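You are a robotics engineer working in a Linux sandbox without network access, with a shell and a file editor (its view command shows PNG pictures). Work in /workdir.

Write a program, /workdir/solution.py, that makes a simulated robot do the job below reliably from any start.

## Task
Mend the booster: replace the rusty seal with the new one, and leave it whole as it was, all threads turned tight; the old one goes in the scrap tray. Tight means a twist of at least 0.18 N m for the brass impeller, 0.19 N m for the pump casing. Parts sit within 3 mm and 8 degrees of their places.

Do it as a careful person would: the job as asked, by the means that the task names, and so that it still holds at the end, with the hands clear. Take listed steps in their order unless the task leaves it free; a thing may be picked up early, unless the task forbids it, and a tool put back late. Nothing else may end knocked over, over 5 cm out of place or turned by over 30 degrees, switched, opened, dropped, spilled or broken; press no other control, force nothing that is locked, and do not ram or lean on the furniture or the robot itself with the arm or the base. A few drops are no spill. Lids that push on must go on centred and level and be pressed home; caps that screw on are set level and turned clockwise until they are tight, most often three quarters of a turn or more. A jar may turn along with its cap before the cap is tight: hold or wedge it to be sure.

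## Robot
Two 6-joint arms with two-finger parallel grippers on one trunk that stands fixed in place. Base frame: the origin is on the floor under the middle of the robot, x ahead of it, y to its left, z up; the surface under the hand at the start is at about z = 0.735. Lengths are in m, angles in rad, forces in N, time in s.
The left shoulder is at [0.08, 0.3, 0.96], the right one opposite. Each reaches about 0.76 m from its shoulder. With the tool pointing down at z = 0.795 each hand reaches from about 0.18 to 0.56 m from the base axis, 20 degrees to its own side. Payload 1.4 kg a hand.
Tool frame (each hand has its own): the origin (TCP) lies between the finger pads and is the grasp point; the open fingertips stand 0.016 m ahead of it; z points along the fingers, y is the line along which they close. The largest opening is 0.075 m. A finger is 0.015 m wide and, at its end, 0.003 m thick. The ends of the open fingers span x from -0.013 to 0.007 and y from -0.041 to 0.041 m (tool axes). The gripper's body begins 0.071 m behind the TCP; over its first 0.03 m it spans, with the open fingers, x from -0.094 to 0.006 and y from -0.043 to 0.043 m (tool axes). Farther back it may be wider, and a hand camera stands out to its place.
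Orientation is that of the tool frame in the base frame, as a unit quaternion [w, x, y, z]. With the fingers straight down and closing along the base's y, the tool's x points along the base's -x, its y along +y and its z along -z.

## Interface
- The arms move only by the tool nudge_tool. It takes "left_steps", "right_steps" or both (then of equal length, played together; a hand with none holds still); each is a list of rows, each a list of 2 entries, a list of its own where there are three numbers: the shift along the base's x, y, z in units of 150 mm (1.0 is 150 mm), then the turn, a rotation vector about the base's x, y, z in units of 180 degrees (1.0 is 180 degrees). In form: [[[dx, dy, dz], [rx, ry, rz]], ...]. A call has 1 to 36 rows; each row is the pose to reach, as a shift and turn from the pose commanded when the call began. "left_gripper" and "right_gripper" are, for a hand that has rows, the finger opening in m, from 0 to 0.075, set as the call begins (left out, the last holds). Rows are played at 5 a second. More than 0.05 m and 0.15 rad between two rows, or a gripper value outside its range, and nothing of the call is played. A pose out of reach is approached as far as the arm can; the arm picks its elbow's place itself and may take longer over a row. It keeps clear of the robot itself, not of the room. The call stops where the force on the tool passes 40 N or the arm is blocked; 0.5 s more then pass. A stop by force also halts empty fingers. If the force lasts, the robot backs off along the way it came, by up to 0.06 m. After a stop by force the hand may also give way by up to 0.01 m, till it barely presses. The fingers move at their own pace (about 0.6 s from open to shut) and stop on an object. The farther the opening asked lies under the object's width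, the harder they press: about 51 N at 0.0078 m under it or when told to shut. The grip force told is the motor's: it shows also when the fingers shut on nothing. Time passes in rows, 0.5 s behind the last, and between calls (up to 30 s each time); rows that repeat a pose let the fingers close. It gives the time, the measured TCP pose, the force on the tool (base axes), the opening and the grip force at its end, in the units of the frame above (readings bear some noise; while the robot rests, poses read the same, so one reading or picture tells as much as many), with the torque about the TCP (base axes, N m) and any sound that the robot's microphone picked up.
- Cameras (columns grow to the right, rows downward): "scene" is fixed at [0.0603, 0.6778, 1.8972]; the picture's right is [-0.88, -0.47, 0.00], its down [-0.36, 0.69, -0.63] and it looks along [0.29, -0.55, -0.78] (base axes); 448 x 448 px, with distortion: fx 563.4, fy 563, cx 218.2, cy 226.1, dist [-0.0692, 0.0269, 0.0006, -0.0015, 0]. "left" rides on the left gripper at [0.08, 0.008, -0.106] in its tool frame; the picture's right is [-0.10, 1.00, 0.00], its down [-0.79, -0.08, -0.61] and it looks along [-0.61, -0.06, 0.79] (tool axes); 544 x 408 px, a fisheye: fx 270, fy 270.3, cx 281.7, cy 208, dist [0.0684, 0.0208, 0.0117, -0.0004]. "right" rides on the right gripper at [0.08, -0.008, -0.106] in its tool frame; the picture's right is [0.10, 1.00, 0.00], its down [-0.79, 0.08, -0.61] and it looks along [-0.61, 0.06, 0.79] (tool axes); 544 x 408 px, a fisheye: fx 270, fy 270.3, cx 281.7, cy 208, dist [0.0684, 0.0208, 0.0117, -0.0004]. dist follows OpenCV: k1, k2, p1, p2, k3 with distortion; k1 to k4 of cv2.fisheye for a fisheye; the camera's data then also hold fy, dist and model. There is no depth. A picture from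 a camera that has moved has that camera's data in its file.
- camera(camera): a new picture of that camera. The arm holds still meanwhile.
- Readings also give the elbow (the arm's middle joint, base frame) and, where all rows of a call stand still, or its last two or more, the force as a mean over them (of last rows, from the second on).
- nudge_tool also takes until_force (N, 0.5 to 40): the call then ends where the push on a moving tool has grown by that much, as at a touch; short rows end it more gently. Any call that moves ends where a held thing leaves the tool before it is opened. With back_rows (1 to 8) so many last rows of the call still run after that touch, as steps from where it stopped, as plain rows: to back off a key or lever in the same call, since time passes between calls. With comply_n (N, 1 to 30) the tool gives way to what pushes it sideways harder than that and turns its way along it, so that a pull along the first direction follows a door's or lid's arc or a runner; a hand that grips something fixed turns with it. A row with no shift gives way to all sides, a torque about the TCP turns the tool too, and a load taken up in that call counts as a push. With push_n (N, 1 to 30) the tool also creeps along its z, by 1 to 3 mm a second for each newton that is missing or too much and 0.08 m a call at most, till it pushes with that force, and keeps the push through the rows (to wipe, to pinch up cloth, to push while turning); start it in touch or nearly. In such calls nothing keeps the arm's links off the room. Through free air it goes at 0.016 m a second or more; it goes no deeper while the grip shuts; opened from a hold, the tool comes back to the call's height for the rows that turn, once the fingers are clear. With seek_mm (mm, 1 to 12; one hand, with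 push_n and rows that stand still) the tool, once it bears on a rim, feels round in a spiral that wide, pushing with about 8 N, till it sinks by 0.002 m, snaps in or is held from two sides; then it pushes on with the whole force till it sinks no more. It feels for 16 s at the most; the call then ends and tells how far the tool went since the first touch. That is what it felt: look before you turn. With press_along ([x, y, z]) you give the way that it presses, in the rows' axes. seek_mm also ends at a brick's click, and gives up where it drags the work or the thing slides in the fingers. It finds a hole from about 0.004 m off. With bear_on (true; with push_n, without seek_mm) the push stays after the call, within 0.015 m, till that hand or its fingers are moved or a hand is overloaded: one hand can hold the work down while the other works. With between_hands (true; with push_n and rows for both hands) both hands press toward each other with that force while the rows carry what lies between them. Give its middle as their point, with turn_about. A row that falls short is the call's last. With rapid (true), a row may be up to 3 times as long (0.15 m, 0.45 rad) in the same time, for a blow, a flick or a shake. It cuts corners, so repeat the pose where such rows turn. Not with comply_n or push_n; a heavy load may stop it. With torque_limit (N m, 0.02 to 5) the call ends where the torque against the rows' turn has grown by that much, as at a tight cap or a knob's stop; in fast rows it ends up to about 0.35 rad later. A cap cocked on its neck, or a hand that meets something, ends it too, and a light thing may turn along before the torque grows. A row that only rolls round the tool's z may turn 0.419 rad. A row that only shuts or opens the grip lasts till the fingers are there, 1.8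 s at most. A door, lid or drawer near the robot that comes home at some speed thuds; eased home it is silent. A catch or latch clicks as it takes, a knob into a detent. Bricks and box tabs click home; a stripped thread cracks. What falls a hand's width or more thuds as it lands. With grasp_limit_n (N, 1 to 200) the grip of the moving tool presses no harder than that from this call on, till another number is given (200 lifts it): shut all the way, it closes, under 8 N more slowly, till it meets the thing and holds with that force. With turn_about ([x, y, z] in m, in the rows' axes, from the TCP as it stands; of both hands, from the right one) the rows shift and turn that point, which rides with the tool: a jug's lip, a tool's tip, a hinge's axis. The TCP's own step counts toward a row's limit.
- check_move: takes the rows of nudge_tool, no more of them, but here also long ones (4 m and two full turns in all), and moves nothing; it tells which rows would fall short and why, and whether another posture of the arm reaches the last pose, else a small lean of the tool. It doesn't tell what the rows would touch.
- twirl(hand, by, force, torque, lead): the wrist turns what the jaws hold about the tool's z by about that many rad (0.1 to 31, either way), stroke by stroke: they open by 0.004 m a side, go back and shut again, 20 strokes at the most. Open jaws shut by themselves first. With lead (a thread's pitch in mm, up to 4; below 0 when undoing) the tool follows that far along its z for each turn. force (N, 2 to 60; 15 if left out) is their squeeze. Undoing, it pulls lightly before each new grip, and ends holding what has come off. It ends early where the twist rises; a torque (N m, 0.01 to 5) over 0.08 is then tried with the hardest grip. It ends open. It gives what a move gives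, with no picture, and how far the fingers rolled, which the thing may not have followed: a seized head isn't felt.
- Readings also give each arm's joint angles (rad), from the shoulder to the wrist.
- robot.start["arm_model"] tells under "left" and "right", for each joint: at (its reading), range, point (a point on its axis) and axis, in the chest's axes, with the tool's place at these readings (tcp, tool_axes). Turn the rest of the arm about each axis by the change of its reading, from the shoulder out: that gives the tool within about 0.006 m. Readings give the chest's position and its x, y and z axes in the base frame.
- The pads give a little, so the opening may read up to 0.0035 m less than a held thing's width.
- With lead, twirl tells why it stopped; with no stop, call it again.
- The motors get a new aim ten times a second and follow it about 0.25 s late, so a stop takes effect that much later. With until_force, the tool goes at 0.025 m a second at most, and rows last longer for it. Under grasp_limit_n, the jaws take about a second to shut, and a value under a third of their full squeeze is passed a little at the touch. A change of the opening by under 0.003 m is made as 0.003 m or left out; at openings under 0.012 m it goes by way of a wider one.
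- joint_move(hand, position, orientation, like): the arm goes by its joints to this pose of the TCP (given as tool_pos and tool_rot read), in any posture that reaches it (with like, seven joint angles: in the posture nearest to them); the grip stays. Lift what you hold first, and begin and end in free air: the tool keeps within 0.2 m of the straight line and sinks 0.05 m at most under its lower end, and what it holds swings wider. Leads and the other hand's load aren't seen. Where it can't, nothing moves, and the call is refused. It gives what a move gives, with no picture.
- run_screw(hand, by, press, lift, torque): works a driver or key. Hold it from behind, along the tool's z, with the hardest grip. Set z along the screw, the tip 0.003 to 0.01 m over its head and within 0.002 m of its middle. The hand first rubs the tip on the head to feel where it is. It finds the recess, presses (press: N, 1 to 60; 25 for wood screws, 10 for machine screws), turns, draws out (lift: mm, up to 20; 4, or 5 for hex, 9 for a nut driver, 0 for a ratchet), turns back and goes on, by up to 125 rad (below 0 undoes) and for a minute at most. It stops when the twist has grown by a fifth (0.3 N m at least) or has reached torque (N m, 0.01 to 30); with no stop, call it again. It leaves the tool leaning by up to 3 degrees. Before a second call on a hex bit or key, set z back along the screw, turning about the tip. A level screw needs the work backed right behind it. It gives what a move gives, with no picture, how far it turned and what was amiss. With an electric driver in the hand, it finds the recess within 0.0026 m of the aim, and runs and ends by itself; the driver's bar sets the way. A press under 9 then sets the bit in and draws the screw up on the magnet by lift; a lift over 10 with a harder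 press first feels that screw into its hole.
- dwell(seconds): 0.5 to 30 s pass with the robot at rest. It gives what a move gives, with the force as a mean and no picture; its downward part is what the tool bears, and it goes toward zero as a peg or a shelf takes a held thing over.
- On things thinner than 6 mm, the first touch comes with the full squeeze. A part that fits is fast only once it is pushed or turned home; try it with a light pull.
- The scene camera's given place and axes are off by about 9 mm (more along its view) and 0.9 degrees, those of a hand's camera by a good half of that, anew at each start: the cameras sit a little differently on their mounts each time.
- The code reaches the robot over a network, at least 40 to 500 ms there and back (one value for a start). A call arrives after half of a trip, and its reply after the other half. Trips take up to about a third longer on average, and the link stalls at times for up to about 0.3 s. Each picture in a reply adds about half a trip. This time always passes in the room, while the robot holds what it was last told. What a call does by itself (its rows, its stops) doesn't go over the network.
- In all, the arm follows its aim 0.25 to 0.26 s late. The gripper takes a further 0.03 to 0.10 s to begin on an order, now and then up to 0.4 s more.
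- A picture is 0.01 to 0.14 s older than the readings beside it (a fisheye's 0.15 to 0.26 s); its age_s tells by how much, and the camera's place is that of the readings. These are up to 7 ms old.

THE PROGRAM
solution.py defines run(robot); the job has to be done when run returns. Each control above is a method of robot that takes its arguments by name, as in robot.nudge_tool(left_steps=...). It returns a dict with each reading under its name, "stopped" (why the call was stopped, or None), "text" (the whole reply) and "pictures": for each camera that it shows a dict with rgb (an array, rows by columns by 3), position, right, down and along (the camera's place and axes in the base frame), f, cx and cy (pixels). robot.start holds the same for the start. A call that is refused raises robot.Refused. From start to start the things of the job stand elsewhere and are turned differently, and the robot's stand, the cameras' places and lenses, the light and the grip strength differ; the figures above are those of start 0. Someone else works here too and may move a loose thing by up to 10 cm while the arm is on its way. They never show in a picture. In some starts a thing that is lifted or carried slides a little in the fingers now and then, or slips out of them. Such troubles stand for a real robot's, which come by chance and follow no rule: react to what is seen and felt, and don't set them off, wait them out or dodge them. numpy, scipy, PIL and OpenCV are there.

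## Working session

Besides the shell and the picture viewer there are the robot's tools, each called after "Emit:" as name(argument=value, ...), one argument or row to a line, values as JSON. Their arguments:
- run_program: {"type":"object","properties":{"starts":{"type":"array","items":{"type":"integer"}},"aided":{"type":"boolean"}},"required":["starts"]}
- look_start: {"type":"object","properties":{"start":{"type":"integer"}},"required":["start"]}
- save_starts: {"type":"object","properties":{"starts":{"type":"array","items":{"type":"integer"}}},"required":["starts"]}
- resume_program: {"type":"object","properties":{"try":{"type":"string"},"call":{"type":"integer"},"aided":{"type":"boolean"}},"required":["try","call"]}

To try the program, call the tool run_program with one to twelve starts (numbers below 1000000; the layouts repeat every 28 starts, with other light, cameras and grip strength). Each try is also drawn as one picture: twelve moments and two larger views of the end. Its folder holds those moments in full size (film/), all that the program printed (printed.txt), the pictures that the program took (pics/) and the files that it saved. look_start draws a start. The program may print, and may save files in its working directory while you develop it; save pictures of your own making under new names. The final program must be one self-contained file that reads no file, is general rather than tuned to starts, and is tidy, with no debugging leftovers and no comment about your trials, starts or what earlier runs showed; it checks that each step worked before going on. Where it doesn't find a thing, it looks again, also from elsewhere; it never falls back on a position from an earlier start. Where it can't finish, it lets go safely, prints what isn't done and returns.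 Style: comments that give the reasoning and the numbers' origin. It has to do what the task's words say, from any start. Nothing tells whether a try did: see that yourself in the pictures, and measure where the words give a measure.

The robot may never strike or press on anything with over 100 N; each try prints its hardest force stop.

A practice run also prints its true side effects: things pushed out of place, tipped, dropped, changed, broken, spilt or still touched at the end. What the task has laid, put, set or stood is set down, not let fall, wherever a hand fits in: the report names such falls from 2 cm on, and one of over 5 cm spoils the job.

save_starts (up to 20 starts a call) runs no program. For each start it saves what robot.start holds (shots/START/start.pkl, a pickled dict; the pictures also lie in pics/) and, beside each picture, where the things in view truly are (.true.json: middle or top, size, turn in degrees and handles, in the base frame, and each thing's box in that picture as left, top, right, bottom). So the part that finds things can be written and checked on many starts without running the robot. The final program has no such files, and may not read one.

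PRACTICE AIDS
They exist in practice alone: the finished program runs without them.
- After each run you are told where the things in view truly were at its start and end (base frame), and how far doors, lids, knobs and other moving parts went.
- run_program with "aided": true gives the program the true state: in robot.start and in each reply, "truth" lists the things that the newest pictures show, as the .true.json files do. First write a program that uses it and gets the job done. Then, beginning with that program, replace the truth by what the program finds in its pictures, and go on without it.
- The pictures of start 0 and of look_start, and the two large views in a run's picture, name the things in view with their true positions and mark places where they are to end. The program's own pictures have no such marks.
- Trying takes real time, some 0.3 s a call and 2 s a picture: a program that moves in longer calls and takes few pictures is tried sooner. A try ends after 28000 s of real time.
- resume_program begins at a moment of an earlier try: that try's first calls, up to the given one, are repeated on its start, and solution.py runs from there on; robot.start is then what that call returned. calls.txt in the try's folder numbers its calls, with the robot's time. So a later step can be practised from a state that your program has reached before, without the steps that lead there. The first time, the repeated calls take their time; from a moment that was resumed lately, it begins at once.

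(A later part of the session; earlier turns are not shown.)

View /tmp/a.png

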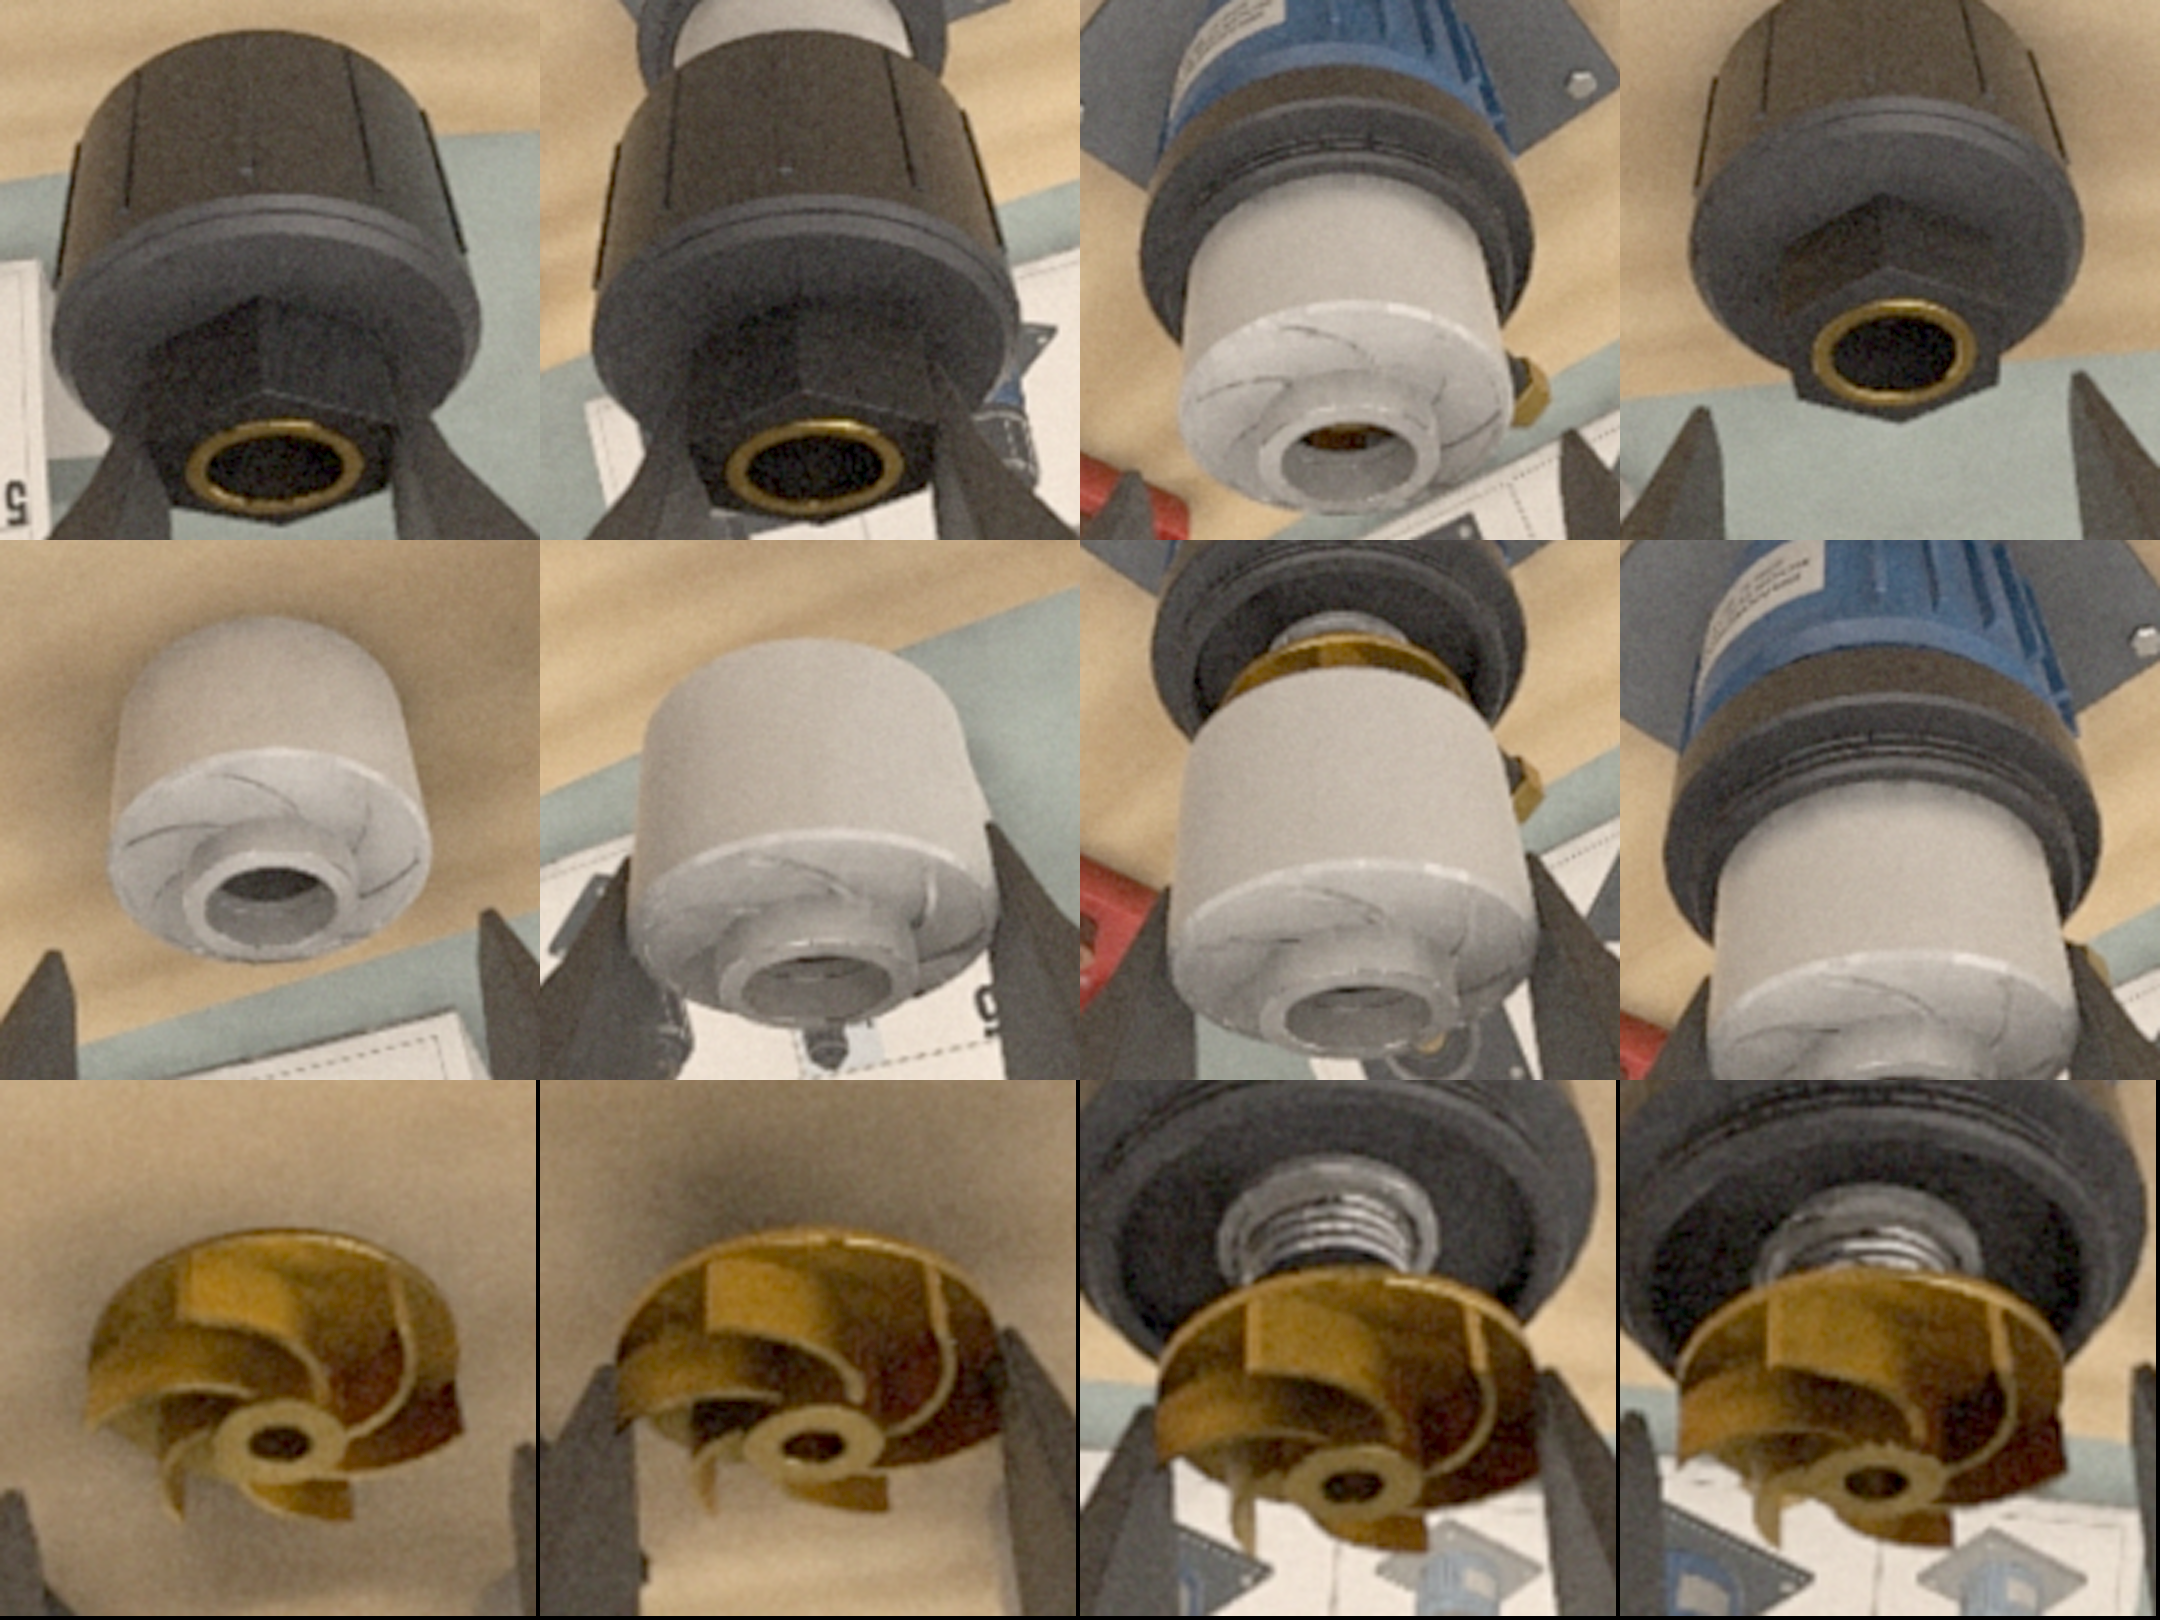

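```bash
cd /workdir; ls; ls dev; cat dev/p1_core.py
```

```text
dev
pics
runs
shots
solution.py
start0
ba.py
base0.py
dbg.py
env.py
kin.py
mk.sh
p1_core.py
p2_models.py
p4_arm.py
undist.py
util.py
import numpy as np
import cv2
from scipy.spatial.transform import Rotation

# ---------------------------------------------------------------- geometry

UP = np.array([0.0, 0.0, 1.0])


def rot(vector):
    return cv2.Rodrigues(np.asarray(vector, float))[0]


def rotvec(matrix):
    return Rotation.from_matrix(matrix).as_rotvec()


def pose(position=(0, 0, 0), rotation=np.eye(3)):
    frame = np.eye(4)
    frame[:3, :3], frame[:3, 3] = rotation, position
    return frame


def inv(frame):
    return pose(-frame[:3, :3].T @ frame[:3, 3], frame[:3, :3].T)


def apply(frame, points):
    return np.asarray(points, float) @ frame[:3, :3].T + frame[:3, 3]


def about(pivot, turn, shift=(0, 0, 0)):
    """The rigid motion that turns about a pivot and then shifts."""
    matrix = rot(turn)
    return pose(np.asarray(pivot) - matrix @ pivot + shift, matrix)


def unit(vectors):
    vectors = np.asarray(vectors, float)
    return vectors / np.maximum(np.linalg.norm(vectors, axis=-1, keepdims=True), 1e-12)


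def wrap(angle, period=2 * np.pi):
    return (angle + period / 2) % period - period / 2


def heading(angle):
    return np.stack([np.cos(angle), np.sin(angle), np.zeros_like(angle)], -1)


# ---------------------------------------------------------------- pictures

BRIGHT, WARM, COLOUR, BLUE = range(4)
GAMMA = 2.2


class Picture:
    """A picture with its lens, and the channels in which edges are sought."""

    def __init__(self, data):
        self.data = data
        # A lens blurs light, not grey levels: edges lie true only where the gamma is undone.
        self.light = cv2.GaussianBlur((np.asarray(data["rgb"], np.float32) / 255)**GAMMA, (0, 0), 0.6)
        self.rgb = 255 * self.light**(1 / GAMMA)
        self.height, self.width = self.rgb.shape[:2]
        self.focal = np.array([data["f"], data.get("fy", data["f"])])
        self.centre = np.array([data["cx"], data["cy"]])
        self.given = pose(data["position"], Rotation.from_matrix(
            np.column_stack([data["right"], data["down"], data["along"]])).as_matrix())
        self.hidden = np.zeros((self.height, self.width), np.uint8)

    def project(self, points):
        """Pixels of points given in the camera's frame."""
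        k = self.data["dist"]
        x, y, z = np.moveaxis(points, -1, 0)
        off = np.maximum(np.hypot(x, y), 1e-9)
        angle = np.arctan2(off, z)
        if self.data["model"] == "fisheye":
            a = np.minimum(angle, 1.6)
            radius = a * (1 + k[0] * a**2 + k[1] * a**4 + k[2] * a**6 + k[3] * a**8)
        else:
            a = np.tan(np.minimum(angle, 0.9))
            radius = a * (1 + k[0] * a**2 + k[1] * a**4)
        return np.stack([x, y], -1) * (radius / off)[..., None] * self.focal + self.centre

    def rays(self, pixels):
        """Unit rays in the camera's frame through pixels of a fisheye."""
        plane = (np.asarray(pixels, float) - self.centre) / self.focal
        radius = np.maximum(np.linalg.norm(plane, axis=-1), 1e-9)
        a, k = np.linspace(0, 1.5, 600), self.data["dist"]
        angle = np.interp(radius, a * (1 + k[0] * a**2 + k[1] * a**4 + k[2] * a**6 + k[3] * a**8), a)
        return np.concatenate([plane * (np.sin(angle) / radius)[..., None], np.cos(angle)[..., None]], -1)

    def sample(self, pixels, image=None):
        image = self.rgb if image is None else image
        flat = np.asarray(pixels, np.float32).reshape(-1, 2)
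        rows = -(-len(flat) // 1000) or 1
        grid = np.zeros((rows * 1000, 2), np.float32)
        grid[:len(flat)] = flat
        values = cv2.remap(image, grid.reshape(rows, 1000, 2), None, cv2.INTER_LINEAR,
                           borderMode=cv2.BORDER_REPLICATE)
        return values.reshape(rows * 1000, -1)[:len(flat)].reshape(np.shape(pixels)[:-1] + image.shape[2:])

    def shows(self, pixels, margin=3):
        inside = ((pixels >= margin) & (pixels < np.array([self.width, self.height]) - 1 - margin)).all(-1)
        return inside & (self.sample(pixels, self.hidden) == 0)

    def hide(self, points, margin):
        """Mask the convex outline of points given in the camera's frame."""
        hull = cv2.convexHull(np.round(self.project(points)).astype(np.int32).reshape(-1, 2))
        cv2.fillConvexPoly(self.hidden, hull, 255)
        cv2.polylines(self.hidden, [hull], True, 255, 2 * margin + 1)

    def edge_offsets(self, pixels, normals, channel, sign, reach):
        """How far along each normal the best edge lies, and how strong it is."""
        steps = np.arange(-reach - 2, reach + 2.01, 0.5)
        across = normals[:, ::-1] * [1, -1]
        line = pixels[:, None] + steps[:, None] * normals[:, None]
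        light = sum(self.sample(line + k * across[:, None], self.light) for k in (-1, 0, 1)) / 3
        each = np.arange(len(pixels))

        def slopes(colour):
            slope = ((colour[:, 4:] - colour[:, :-4]) + 2 * (colour[:, 3:-1] - colour[:, 1:-3])) / 4
            red, green, blue = np.moveaxis(slope, -1, 0)
            options = np.stack([(red + green + blue) / 3, red - 0.5 * (green + blue),
                                np.sqrt((slope**2).mean(-1)), blue - 0.5 * red])
            return options[channel, each] * np.where(channel == COLOUR, 1, sign)[:, None]

        strength, linear = slopes(255 * light**(1 / GAMMA)), slopes(light)
        steps = steps[2:-2]
        peak = (strength[:, 1:-1] >= strength[:, :-2]) & (strength[:, 1:-1] > strength[:, 2:])
        merit = np.where(peak, strength[:, 1:-1], 0) * np.exp(-0.5 * (steps[1:-1] / (0.9 * reach))**2)
        best = merit.argmax(1) + 1
        found = np.where(merit.max(1) > 0, strength[each, best], 0)
        near = np.clip(best[:, None] + np.arange(-2, 3), 1, len(steps) - 2)
        best = near[each, linear[each[:, None], near].argmax(1)]
        a, b, c = (linear[each, best + k] for k in (-1, 0, 1))
        fine = np.clip(0.5 * (a - c) / np.minimum(a - 2 * b + c, -1e-9), -0.5, 0.5)
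        return steps[best] + 0.5 * fine, found


class Edges:
    """Points on a body's edges: place, tangent, a direction that leads across the edge, and what is
    expected that way (a channel, and +1 if it rises, -1 if it falls)."""

    def __init__(self):
        self.parts = []

    def add(self, points, tangents, across, channel, sign=1, group=0, weight=1.0):
        shape = np.shape(points)
        self.parts.append([np.asarray(points, float), np.broadcast_to(tangents, shape), np.broadcast_to(across, shape)]
                          + [np.broadcast_to(value, shape[:1]) for value in (channel, sign, group, weight)])

    def line(self, start, end, count, *what, **more):
        share = (np.arange(count)[:, None] + 0.5) / count
        start, end = np.asarray(start, float), np.asarray(end, float)
        self.add(start + share * (end - start), unit(end - start), *what, **more)

    def arrays(self):
        return [np.concatenate(column) for column in zip(*self.parts)]


def edge_pixels(picture, frame, edges):
    """The visible edge points with their pixels and the edges' normals in the picture."""
    points, tangents, across, *rest = edges.arrays()
    pixels, ahead, beside = picture.project(apply(frame, np.stack([points, points + 2e-4 * tangents,
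                                                                   points + 2e-4 * across])))
    normals = unit(ahead - pixels)[:, ::-1] * [1, -1]
    normals *= np.sign(((beside - pixels) * normals).sum(1))[:, None]
    seen = picture.shows(pixels)
    return [column[seen] for column in (points, pixels, normals, *rest)]


class Fit:
    """Pulls a body's edges onto the edges of a picture.

    `frame` is the first guess of the body's pose in the camera's frame, `model(eye)` gives its edges as seen
    from a place in its own frame, `spread` tells how far the guess may be off (three shifts and three turns about
    `pivot`, in the body's axes), and `reaches` how many pixels are searched in each round.
    """

    def __init__(self, picture, frame, model, spread, reaches, pivot=(0, 0, 0), start=None):
        spread, pivot = np.asarray(spread, float), np.asarray(pivot, float)
        x = np.zeros(6) if start is None else np.array(start, float)
        self.share, self.support, self.doubt, self.groups = 0.0, 0.0, spread, {}
        for reach in reaches:
            now = frame @ about(pivot, x[3:], x[:3])
            points, pixels, normals, channel, sign, group, weight = edge_pixels(picture, now, model(inv(now)[:3, 3]))
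            if len(points) < 8:
                break
            offsets, strength = picture.edge_offsets(pixels, normals, channel, sign, reach)
            # The pictures' grain gives slopes of up to 2 grey levels a pixel.
            trust = np.clip((strength - 1.5) / 4, 0, 1)
            moved = np.stack([apply(frame @ about(pivot, y[3:], y[:3]), points) for y in x + 1e-5 * np.eye(6)])
            slopes = (((picture.project(moved) - pixels) * normals).sum(-1) / 1e-5).T * spread
            step = np.zeros(6)
            for scale in np.geomspace(reach, max(0.25 * reach, 0.45), 5):
                left = offsets - slopes @ step
                weights = weight * trust / (1 + (left / scale)**2)**2 / max(0.25 * reach, 0.6)**2
                information = slopes.T @ (slopes * weights[:, None]) + np.eye(6)
                step = np.linalg.solve(information, slopes.T @ (weights * offsets) - x / spread)
            x = x + step * spread
            left = offsets - slopes @ step
            good = trust * np.exp(-0.5 * (left / 0.8)**2)
            self.share, self.support = good.mean(), good.sum()
            self.doubt = np.sqrt(np.diag(np.linalg.inv(information))) * spread
            self.groups = {g: (good[group == g].sum(), int((group == g).sum())) for g in np.unique(group)}
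            self.debug = points, pixels, normals, offsets, left, good, group
        self.x, self.frame = x, frame @ about(pivot, x[3:], x[:3])
        self.merit = self.support - 0.5 * ((x / spread)**2).sum()
```

```bash
cd /workdir; cat dev/p2_models.py; cat dev/p4_arm.py
```

```text
# ---------------------------------------------------------------- the hand as its camera sees it

MAX_OPEN = 0.075
# Outline of a finger in the tool's frame, its pad at y = 0: the pad's far edge, then the finger's back.
PAD_EDGE = np.array([[0.0049, 0, 0.0166], [-0.0081, 0, 0.0153], [-0.0463, 0, -0.0420]])
BACK_EDGE = np.array([[0.0070, 0.0022, 0.0159], [0.0088, 0.0061, -0.0144], [0.0106, 0.0173, -0.0461]])


def nominal_mount(side):
    """The camera's pose in the tool's frame; side is +1 for the left hand, -1 for the right."""
    along = unit([-0.6093, -0.0597 * side, 0.7907])
    right = np.array([-0.0975 * side, 0.9952, 0])
    right = unit(right - along * (right @ along))
    return pose([0.0795, 0.0078 * side, -0.106], np.column_stack([right, np.cross(along, right), along]))


def finger_outline(finger, width):
    return [(edge + [0, width / 2, 0]) * [1, finger, 1] for edge in (PAD_EDGE, BACK_EDGE)]


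def gripper_edges(side):
    """The open gripper's outline, which is dark against all that lies behind it."""
    edges = Edges()
    for finger in (-1, 1):
        pad, back = finger_outline(finger, MAX_OPEN)
        edges.line(pad[0], pad[1], 4, [0, -finger, 0.3], BRIGHT)
        edges.line(pad[1], 0.1 * pad[1] + 0.9 * pad[2], 22, [0, -finger, 0], BRIGHT)
        edges.line(back[0], back[1], 14, [0, finger, 0], BRIGHT)
        edges.line(back[1], back[2], 16, [0, finger, 0], BRIGHT)
        edges.line((2 * pad[0] + back[0]) / 3, (pad[0] + 2 * back[0]) / 3, 2, UP, BRIGHT)
    edges.line([0.005, 0.008 * side, -0.0621], [0.005, 0.022 * side, -0.0621], 8, UP, BRIGHT)
    edges.line([0.005, -0.016 * side, -0.0722], [0.005, -0.002 * side, -0.0722], 8, UP, BRIGHT)
    return edges


def fit_mount(picture, side):
    """The camera's true pose on the tool, from the open fingers' outline."""
    mount = nominal_mount(side)
    edges = gripper_edges(side)
    fits = [Fit(picture, inv(mount), lambda eye: edges, [0.0035] * 3 + [0.005] * 3, [14, 8, 5, 3, 2, 2],
                mount[:3, 3], [dx, dy, dz, 0, 0, 0])
            for dx, dz in ((0.004, 0.004), (-0.004, -0.004), (0.004, -0.004), (-0.004, 0.004))
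            for dy in (-0.005, 0, 0.005)]
    return max(fits, key=lambda fit: fit.merit)


def hide_gripper(picture, mount, width):
    to_camera = inv(mount)
    for finger in (-1, 1):
        pad, back = finger_outline(finger, width)
        root = np.array([[0.011, width / 2 + 0.02, -0.06], [0.011, width / 2, -0.06],
                         [-0.06, width / 2, -0.065]]) * [1, finger, 1]
        picture.hide(apply(to_camera, np.vstack([pad[:2], back[:2], (pad[1] + pad[2]) / 2])), 2)
        picture.hide(apply(to_camera, np.vstack([pad[1:], back[1:], root])), 2)
    body = [[0.008, y, z] for y in np.linspace(-0.06, 0.06, 7) for z in (-0.059, -0.15)]
    picture.hide(apply(to_camera, body), 2)


# ---------------------------------------------------------------- the board and the pump's body
# The pump's frame: its origin is on the floor under the shaft, its axes are the board's. Sizes are measured.

BOARD_Z = 0.747
BOARD_HALF = np.array([0.165, 0.44])
GEO = dict(px=0.0599, py=0.0648, pz=0.7543, sx=0.0493, sy=0.0543, sz=0.7577, sr=0.0032, fr=0.042, f0=0.826, f1=0.837, bx=0.165, by=0.44)


def clear_of(points, eye, cylinders):
    """Which points the eye sees past upright cylinders (x, y, radius, bottom, top)."""
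    seen = np.ones(len(points), bool)
    way = eye - points
    flat = np.maximum((way[:, :2]**2).sum(1), 1e-12)
    rise = np.where(np.abs(way[:, 2]) < 1e-9, 1e-9, way[:, 2])
    for x, y, radius, bottom, top in cylinders:
        ends = np.sort(np.stack([(bottom - points[:, 2]) / rise, (top - points[:, 2]) / rise]), 0)
        first, last = np.maximum(ends[0], 0), np.minimum(ends[1], 1)
        offset = points[:, :2] - [x, y]
        nearest = np.clip(-(offset * way[:, :2]).sum(1) / flat, first, np.maximum(first, last))
        seen &= (first >= last) | (np.linalg.norm(offset + nearest[:, None] * way[:, :2], axis=1) > radius)
    return seen


def rectangle_sides(half):
    corners = np.array([[1, -1, 0], [1, 1, 0], [-1, 1, 0], [-1, -1, 0]]) * [half[0], half[1], 0]
    return [(corners[k], corners[(k + 1) % 4], heading(np.array(k * np.pi / 2))) for k in range(4)]


BOARD, PLATE, SCREWS, FLANGE = range(4)


def bench_edges(eye, top=0.915, g=GEO):
    """Edges of the board, the pump's foot plate, its screws and its flange; the pump reaches up to `top`."""
    edges = Edges()
    for start, end, out in rectangle_sides([g['bx'], g['by']]):
        level = UP * (0.735 if (eye - start) @ out > 0 else BOARD_Z)
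        edges.line(start + level, end + level, int(np.linalg.norm(end - start) / 0.008), out, WARM, -1, BOARD, 0.5)
    for start, end, out in rectangle_sides([g['px'], g['py']]):
        level = UP * (BOARD_Z if (eye - start) @ out > 0 else g['pz'])
        edges.line(start + level, end + level, 40, out, BRIGHT, 1, PLATE)
    ring = heading(np.arange(10) * np.pi / 5)
    for sx in (-1, 1):
        for sy in (-1, 1):
            centre = np.array([sx * g['sx'], sy * g['sy'], g['sz']])
            far = ring[ring @ unit((eye - centre) * [1, 1, 0]) < 0.4]
            edges.add(centre + g['sr'] * far, np.cross(UP, far), far, BRIGHT, -1, SCREWS)
    columns = edges.arrays()
    seen = clear_of(columns[0], eye, [(0, 0, 0.045, 0.753, min(top, 0.9)), (0, 0, 0.028, 0.753, top),
                                      (0.06, 0, 0.016, 0.82, 0.845)])
    edges.parts = [[column[seen] for column in columns]]
    distance = np.linalg.norm(eye[:2])
    if distance > 0.06:
        for turn in (-1, 1):
            out = heading(np.arctan2(eye[1], eye[0]) + turn * np.arccos(g['fr'] / distance))
            edges.line(g['fr'] * out + UP * g['f0'], g['fr'] * out + UP * g['f1'], 8, out, BRIGHT, 1, FLANGE)
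    return edges


def coarse_turns(picture, frame, edges, pivot, limit):
    """Turns of the camera that best lay the board's and the plate's outline on the border of the wood."""
    points, _, normals, _, _, group, _ = edge_pixels(picture, frame, edges)
    outline = group <= PLATE
    if outline.sum() < 10:
        return []
    points, normals = apply(frame, points[outline]), normals[outline] * np.where(group[outline] == BOARD, 1, -1)[:, None]
    soft = cv2.GaussianBlur(picture.rgb, (0, 0), 2) + 12
    wood = np.clip(np.log(soft[..., 0] / soft[..., 2]), 0, 0.55)
    steps = np.arange(-limit, limit + 1e-6, 0.02)
    turns = np.array([[a, b, c] for a in steps for b in steps for c in steps[::3]])
    pixels = picture.project(np.einsum("kij,nj->kni", Rotation.from_rotvec(turns).as_matrix(), points))
    score = ((picture.sample(pixels - 5 * normals, wood) - picture.sample(pixels + 5 * normals, wood))
             * picture.shows(pixels)).sum(1)
    best = []
    for k in np.argsort(-score):
        if all(np.linalg.norm(turns[k] - other) > 0.05 for other in best):
            best.append(turns[k])
            if len(best) == 3:
                break
    return [np.r_[0, 0, 0, frame[:3, :3].T @ turn] for turn in best]
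# ---------------------------------------------------------------- one arm

class Trouble(Exception):
    """A step that can't be finished."""


def gap(target, frame):
    """Shift and turn, in the outer frame's axes, that take a pose to the target."""
    return np.r_[target[:3, 3] - frame[:3, 3], rotvec(target[:3, :3] @ frame[:3, :3].T)]


def moved(frame, change):
    return pose(frame[:3, 3] + change[:3], rot(change[3:]) @ frame[:3, :3])


class Kinematics:
    """The arm's six joints, as robot.start describes them."""

    def __init__(self, model, chest):
        real = [k for k, axis in enumerate(model["axis"]) if np.any(axis)]
        self.home, self.limits = np.array(model["at"])[real], np.array(model["range"])[real]
        self.points, self.axes = np.array(model["point"])[real] + chest, unit(np.array(model["axis"])[real])
        self.tool = pose(np.array(model["tcp"]) + chest,
                         Rotation.from_matrix(np.array(model["tool_axes"]).T).as_matrix())

    def forward(self, angles):
        """The tool's pose and its Jacobian."""
        frame, axes, points = np.eye(4), [], []
        for point, axis, angle in zip(self.points, self.axes, angles - self.home):
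            axes.append(frame[:3, :3] @ axis)
            points.append(apply(frame, point))
            frame = frame @ about(point, axis * angle)
        frame = frame @ self.tool
        return frame, np.vstack([np.cross(axes, frame[:3, 3] - points).T, np.transpose(axes)])

    def inverse(self, target, angles):
        """The joint angles nearest to `angles` that reach the target, and by how much they miss it."""
        for _ in range(40):
            frame, jacobian = self.forward(angles)
            miss = gap(target, frame)
            if np.linalg.norm(miss) < 2e-5:
                break
            step = np.linalg.solve(jacobian.T @ jacobian + 5e-5 * np.eye(6), jacobian.T @ miss)
            angles = np.clip(angles + step * min(1, 0.4 / np.abs(step).max()), *self.limits.T)
        return angles, np.linalg.norm(miss)


class Arm:
    """Moves a hand to true poses in the pump's frame.

    The readings come from the motors, whose zeros are off by degrees. Every picture that shows the board gives
    the tool's true pose; from these come the joints' offsets, and the newest one corrects what they leave over.
    """

    def __init__(self, robot, name):
        self.robot, self.name, self.side = robot, name, 1 if name == "left" else -1
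        self.kinematics = Kinematics(robot.start["arm_model"][name], np.array(robot.start["chest position"]))
        self.angles = self.kinematics.home
        self.take(robot.start)
        self.command = self.read
        self.mount = nominal_mount(self.side)
        self.offsets, self.shift, self.rest = np.zeros(6), np.zeros(3), np.zeros(6)
        self.fixes = []

    def take(self, reply):
        self.reply = reply
        w, *xyz = reply[self.name + "_tool_rot"]
        self.read = pose(reply[self.name + "_tool_pos"], Rotation.from_quat([*xyz, w]).as_matrix())
        self.angles = self.kinematics.inverse(self.read, self.angles)[0]
        self.force, self.torque = np.array(reply[self.name + "_force"]), np.array(reply[self.name + "_ft_torque"])
        self.width, self.squeeze = reply[self.name + "_width"], reply[self.name + "_finger_force"]

    def true_pose(self, angles):
        frame = self.kinematics.forward(angles + self.offsets)[0]
        return moved(frame, self.rest + np.r_[self.shift, 0, 0, 0])

    @property
    def tool(self):
        """Where the tool truly is."""
        return self.true_pose(self.angles)

    @property
    def aim(self):
        """Where it would truly be if it followed its command exactly."""
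        return self.true_pose(self.kinematics.inverse(self.command, self.angles)[0])

    def angles_for(self, target, near=None):
        near = self.angles if near is None else near
        angles, miss = self.kinematics.inverse(moved(target, -self.rest - np.r_[self.shift, 0, 0, 0]),
                                               near + self.offsets)
        return angles - self.offsets, miss

    def learn(self, tool, free=True):
        """Take in a true pose of the tool; only those of a free arm tell of the joints' offsets."""
        if free:
            self.fixes = self.fixes[-24:] + [(self.angles, tool)]
            weight = np.repeat([1 / 0.0015, 1 / 0.006], 3)
            # The offsets of the big joints are under a degree, those of the wrist up to five.
            prior = np.diag(1 / np.array([0.015, 0.015, 0.015, 0.05, 0.05, 0.05, 1, 1, 1])**2)
            for _ in range(3):
                information, pull = prior.copy(), -prior @ np.r_[self.offsets, 0, 0, 0]
                for angles, seen in self.fixes:
                    frame, jacobian = self.kinematics.forward(angles + self.offsets)
                    slopes = np.hstack([jacobian, np.eye(6)[:, :3]]) * weight[:, None]
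                    information += slopes.T @ slopes
                    pull += slopes.T @ ((gap(seen, frame) - np.r_[self.shift, 0, 0, 0]) * weight)
                step = np.linalg.solve(information, pull)
                self.offsets, self.shift = self.offsets + step[:6], self.shift + step[6:]
        self.rest = np.zeros(6)
        self.rest = gap(tool, self.tool)

    def play(self, poses, grip=None, **options):
        """Play true poses as rows; tells why the call was stopped, if it was."""
        angles, commands = self.angles, []
        for target in poses:
            angles = self.angles_for(target, angles)[0]
            commands.append(self.kinematics.forward(angles)[0])
        return self.send(commands, grip, **options)

    def send(self, commands, grip=None, **options):
        rows, last = [], self.command
        for command in commands:
            change = gap(command, last)
            count = max(1, int(np.ceil(max(np.linalg.norm(change[:3]) / 0.045, np.linalg.norm(change[3:]) / 0.14))))
            rows += [moved(last, change * k / count) for k in range(1, count + 1)]
            last = command
        for first in range(0, len(rows), 36):
            batch = rows[first:first + 36]
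            changes = [gap(row, self.command) for row in batch]
            call = {self.name + "_steps": [[(c[:3] / 0.15).tolist(), (c[3:] / np.pi).tolist()] for c in changes]}
            if grip is not None:
                call[self.name + "_gripper"] = float(np.clip(grip, 0, MAX_OPEN))
            self.take(self.robot.nudge_tool(**call, **options))
            self.command = batch[-1]
            stop = self.reply["stopped"] or next((key for key in self.reply if "out of reach" in key), None)
            if stop:
                self.command = self.read
                return stop
        return None

    def line(self, target, step=0.025, hold=1):
        start = self.aim
        change = gap(target, start)
        count = max(1, int(np.ceil(max(np.linalg.norm(change[:3]) / step, np.linalg.norm(change[3:]) / 0.1))))
        return [moved(start, change * k / count) for k in range(1, count + 1)] + [target] * hold

    def go(self, target, step=0.025, grip=None, hold=1, **options):
        return self.play(self.line(target, step, hold), grip, **options)

    def jaws(self, width, rows=4, **options):
        self.send([self.command] * rows, width, **options)

    def picture(self):
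        picture = Picture(self.robot.camera(camera=self.name)["pictures"][self.name])
        hide_gripper(picture, self.mount, self.width)
        return picture
```

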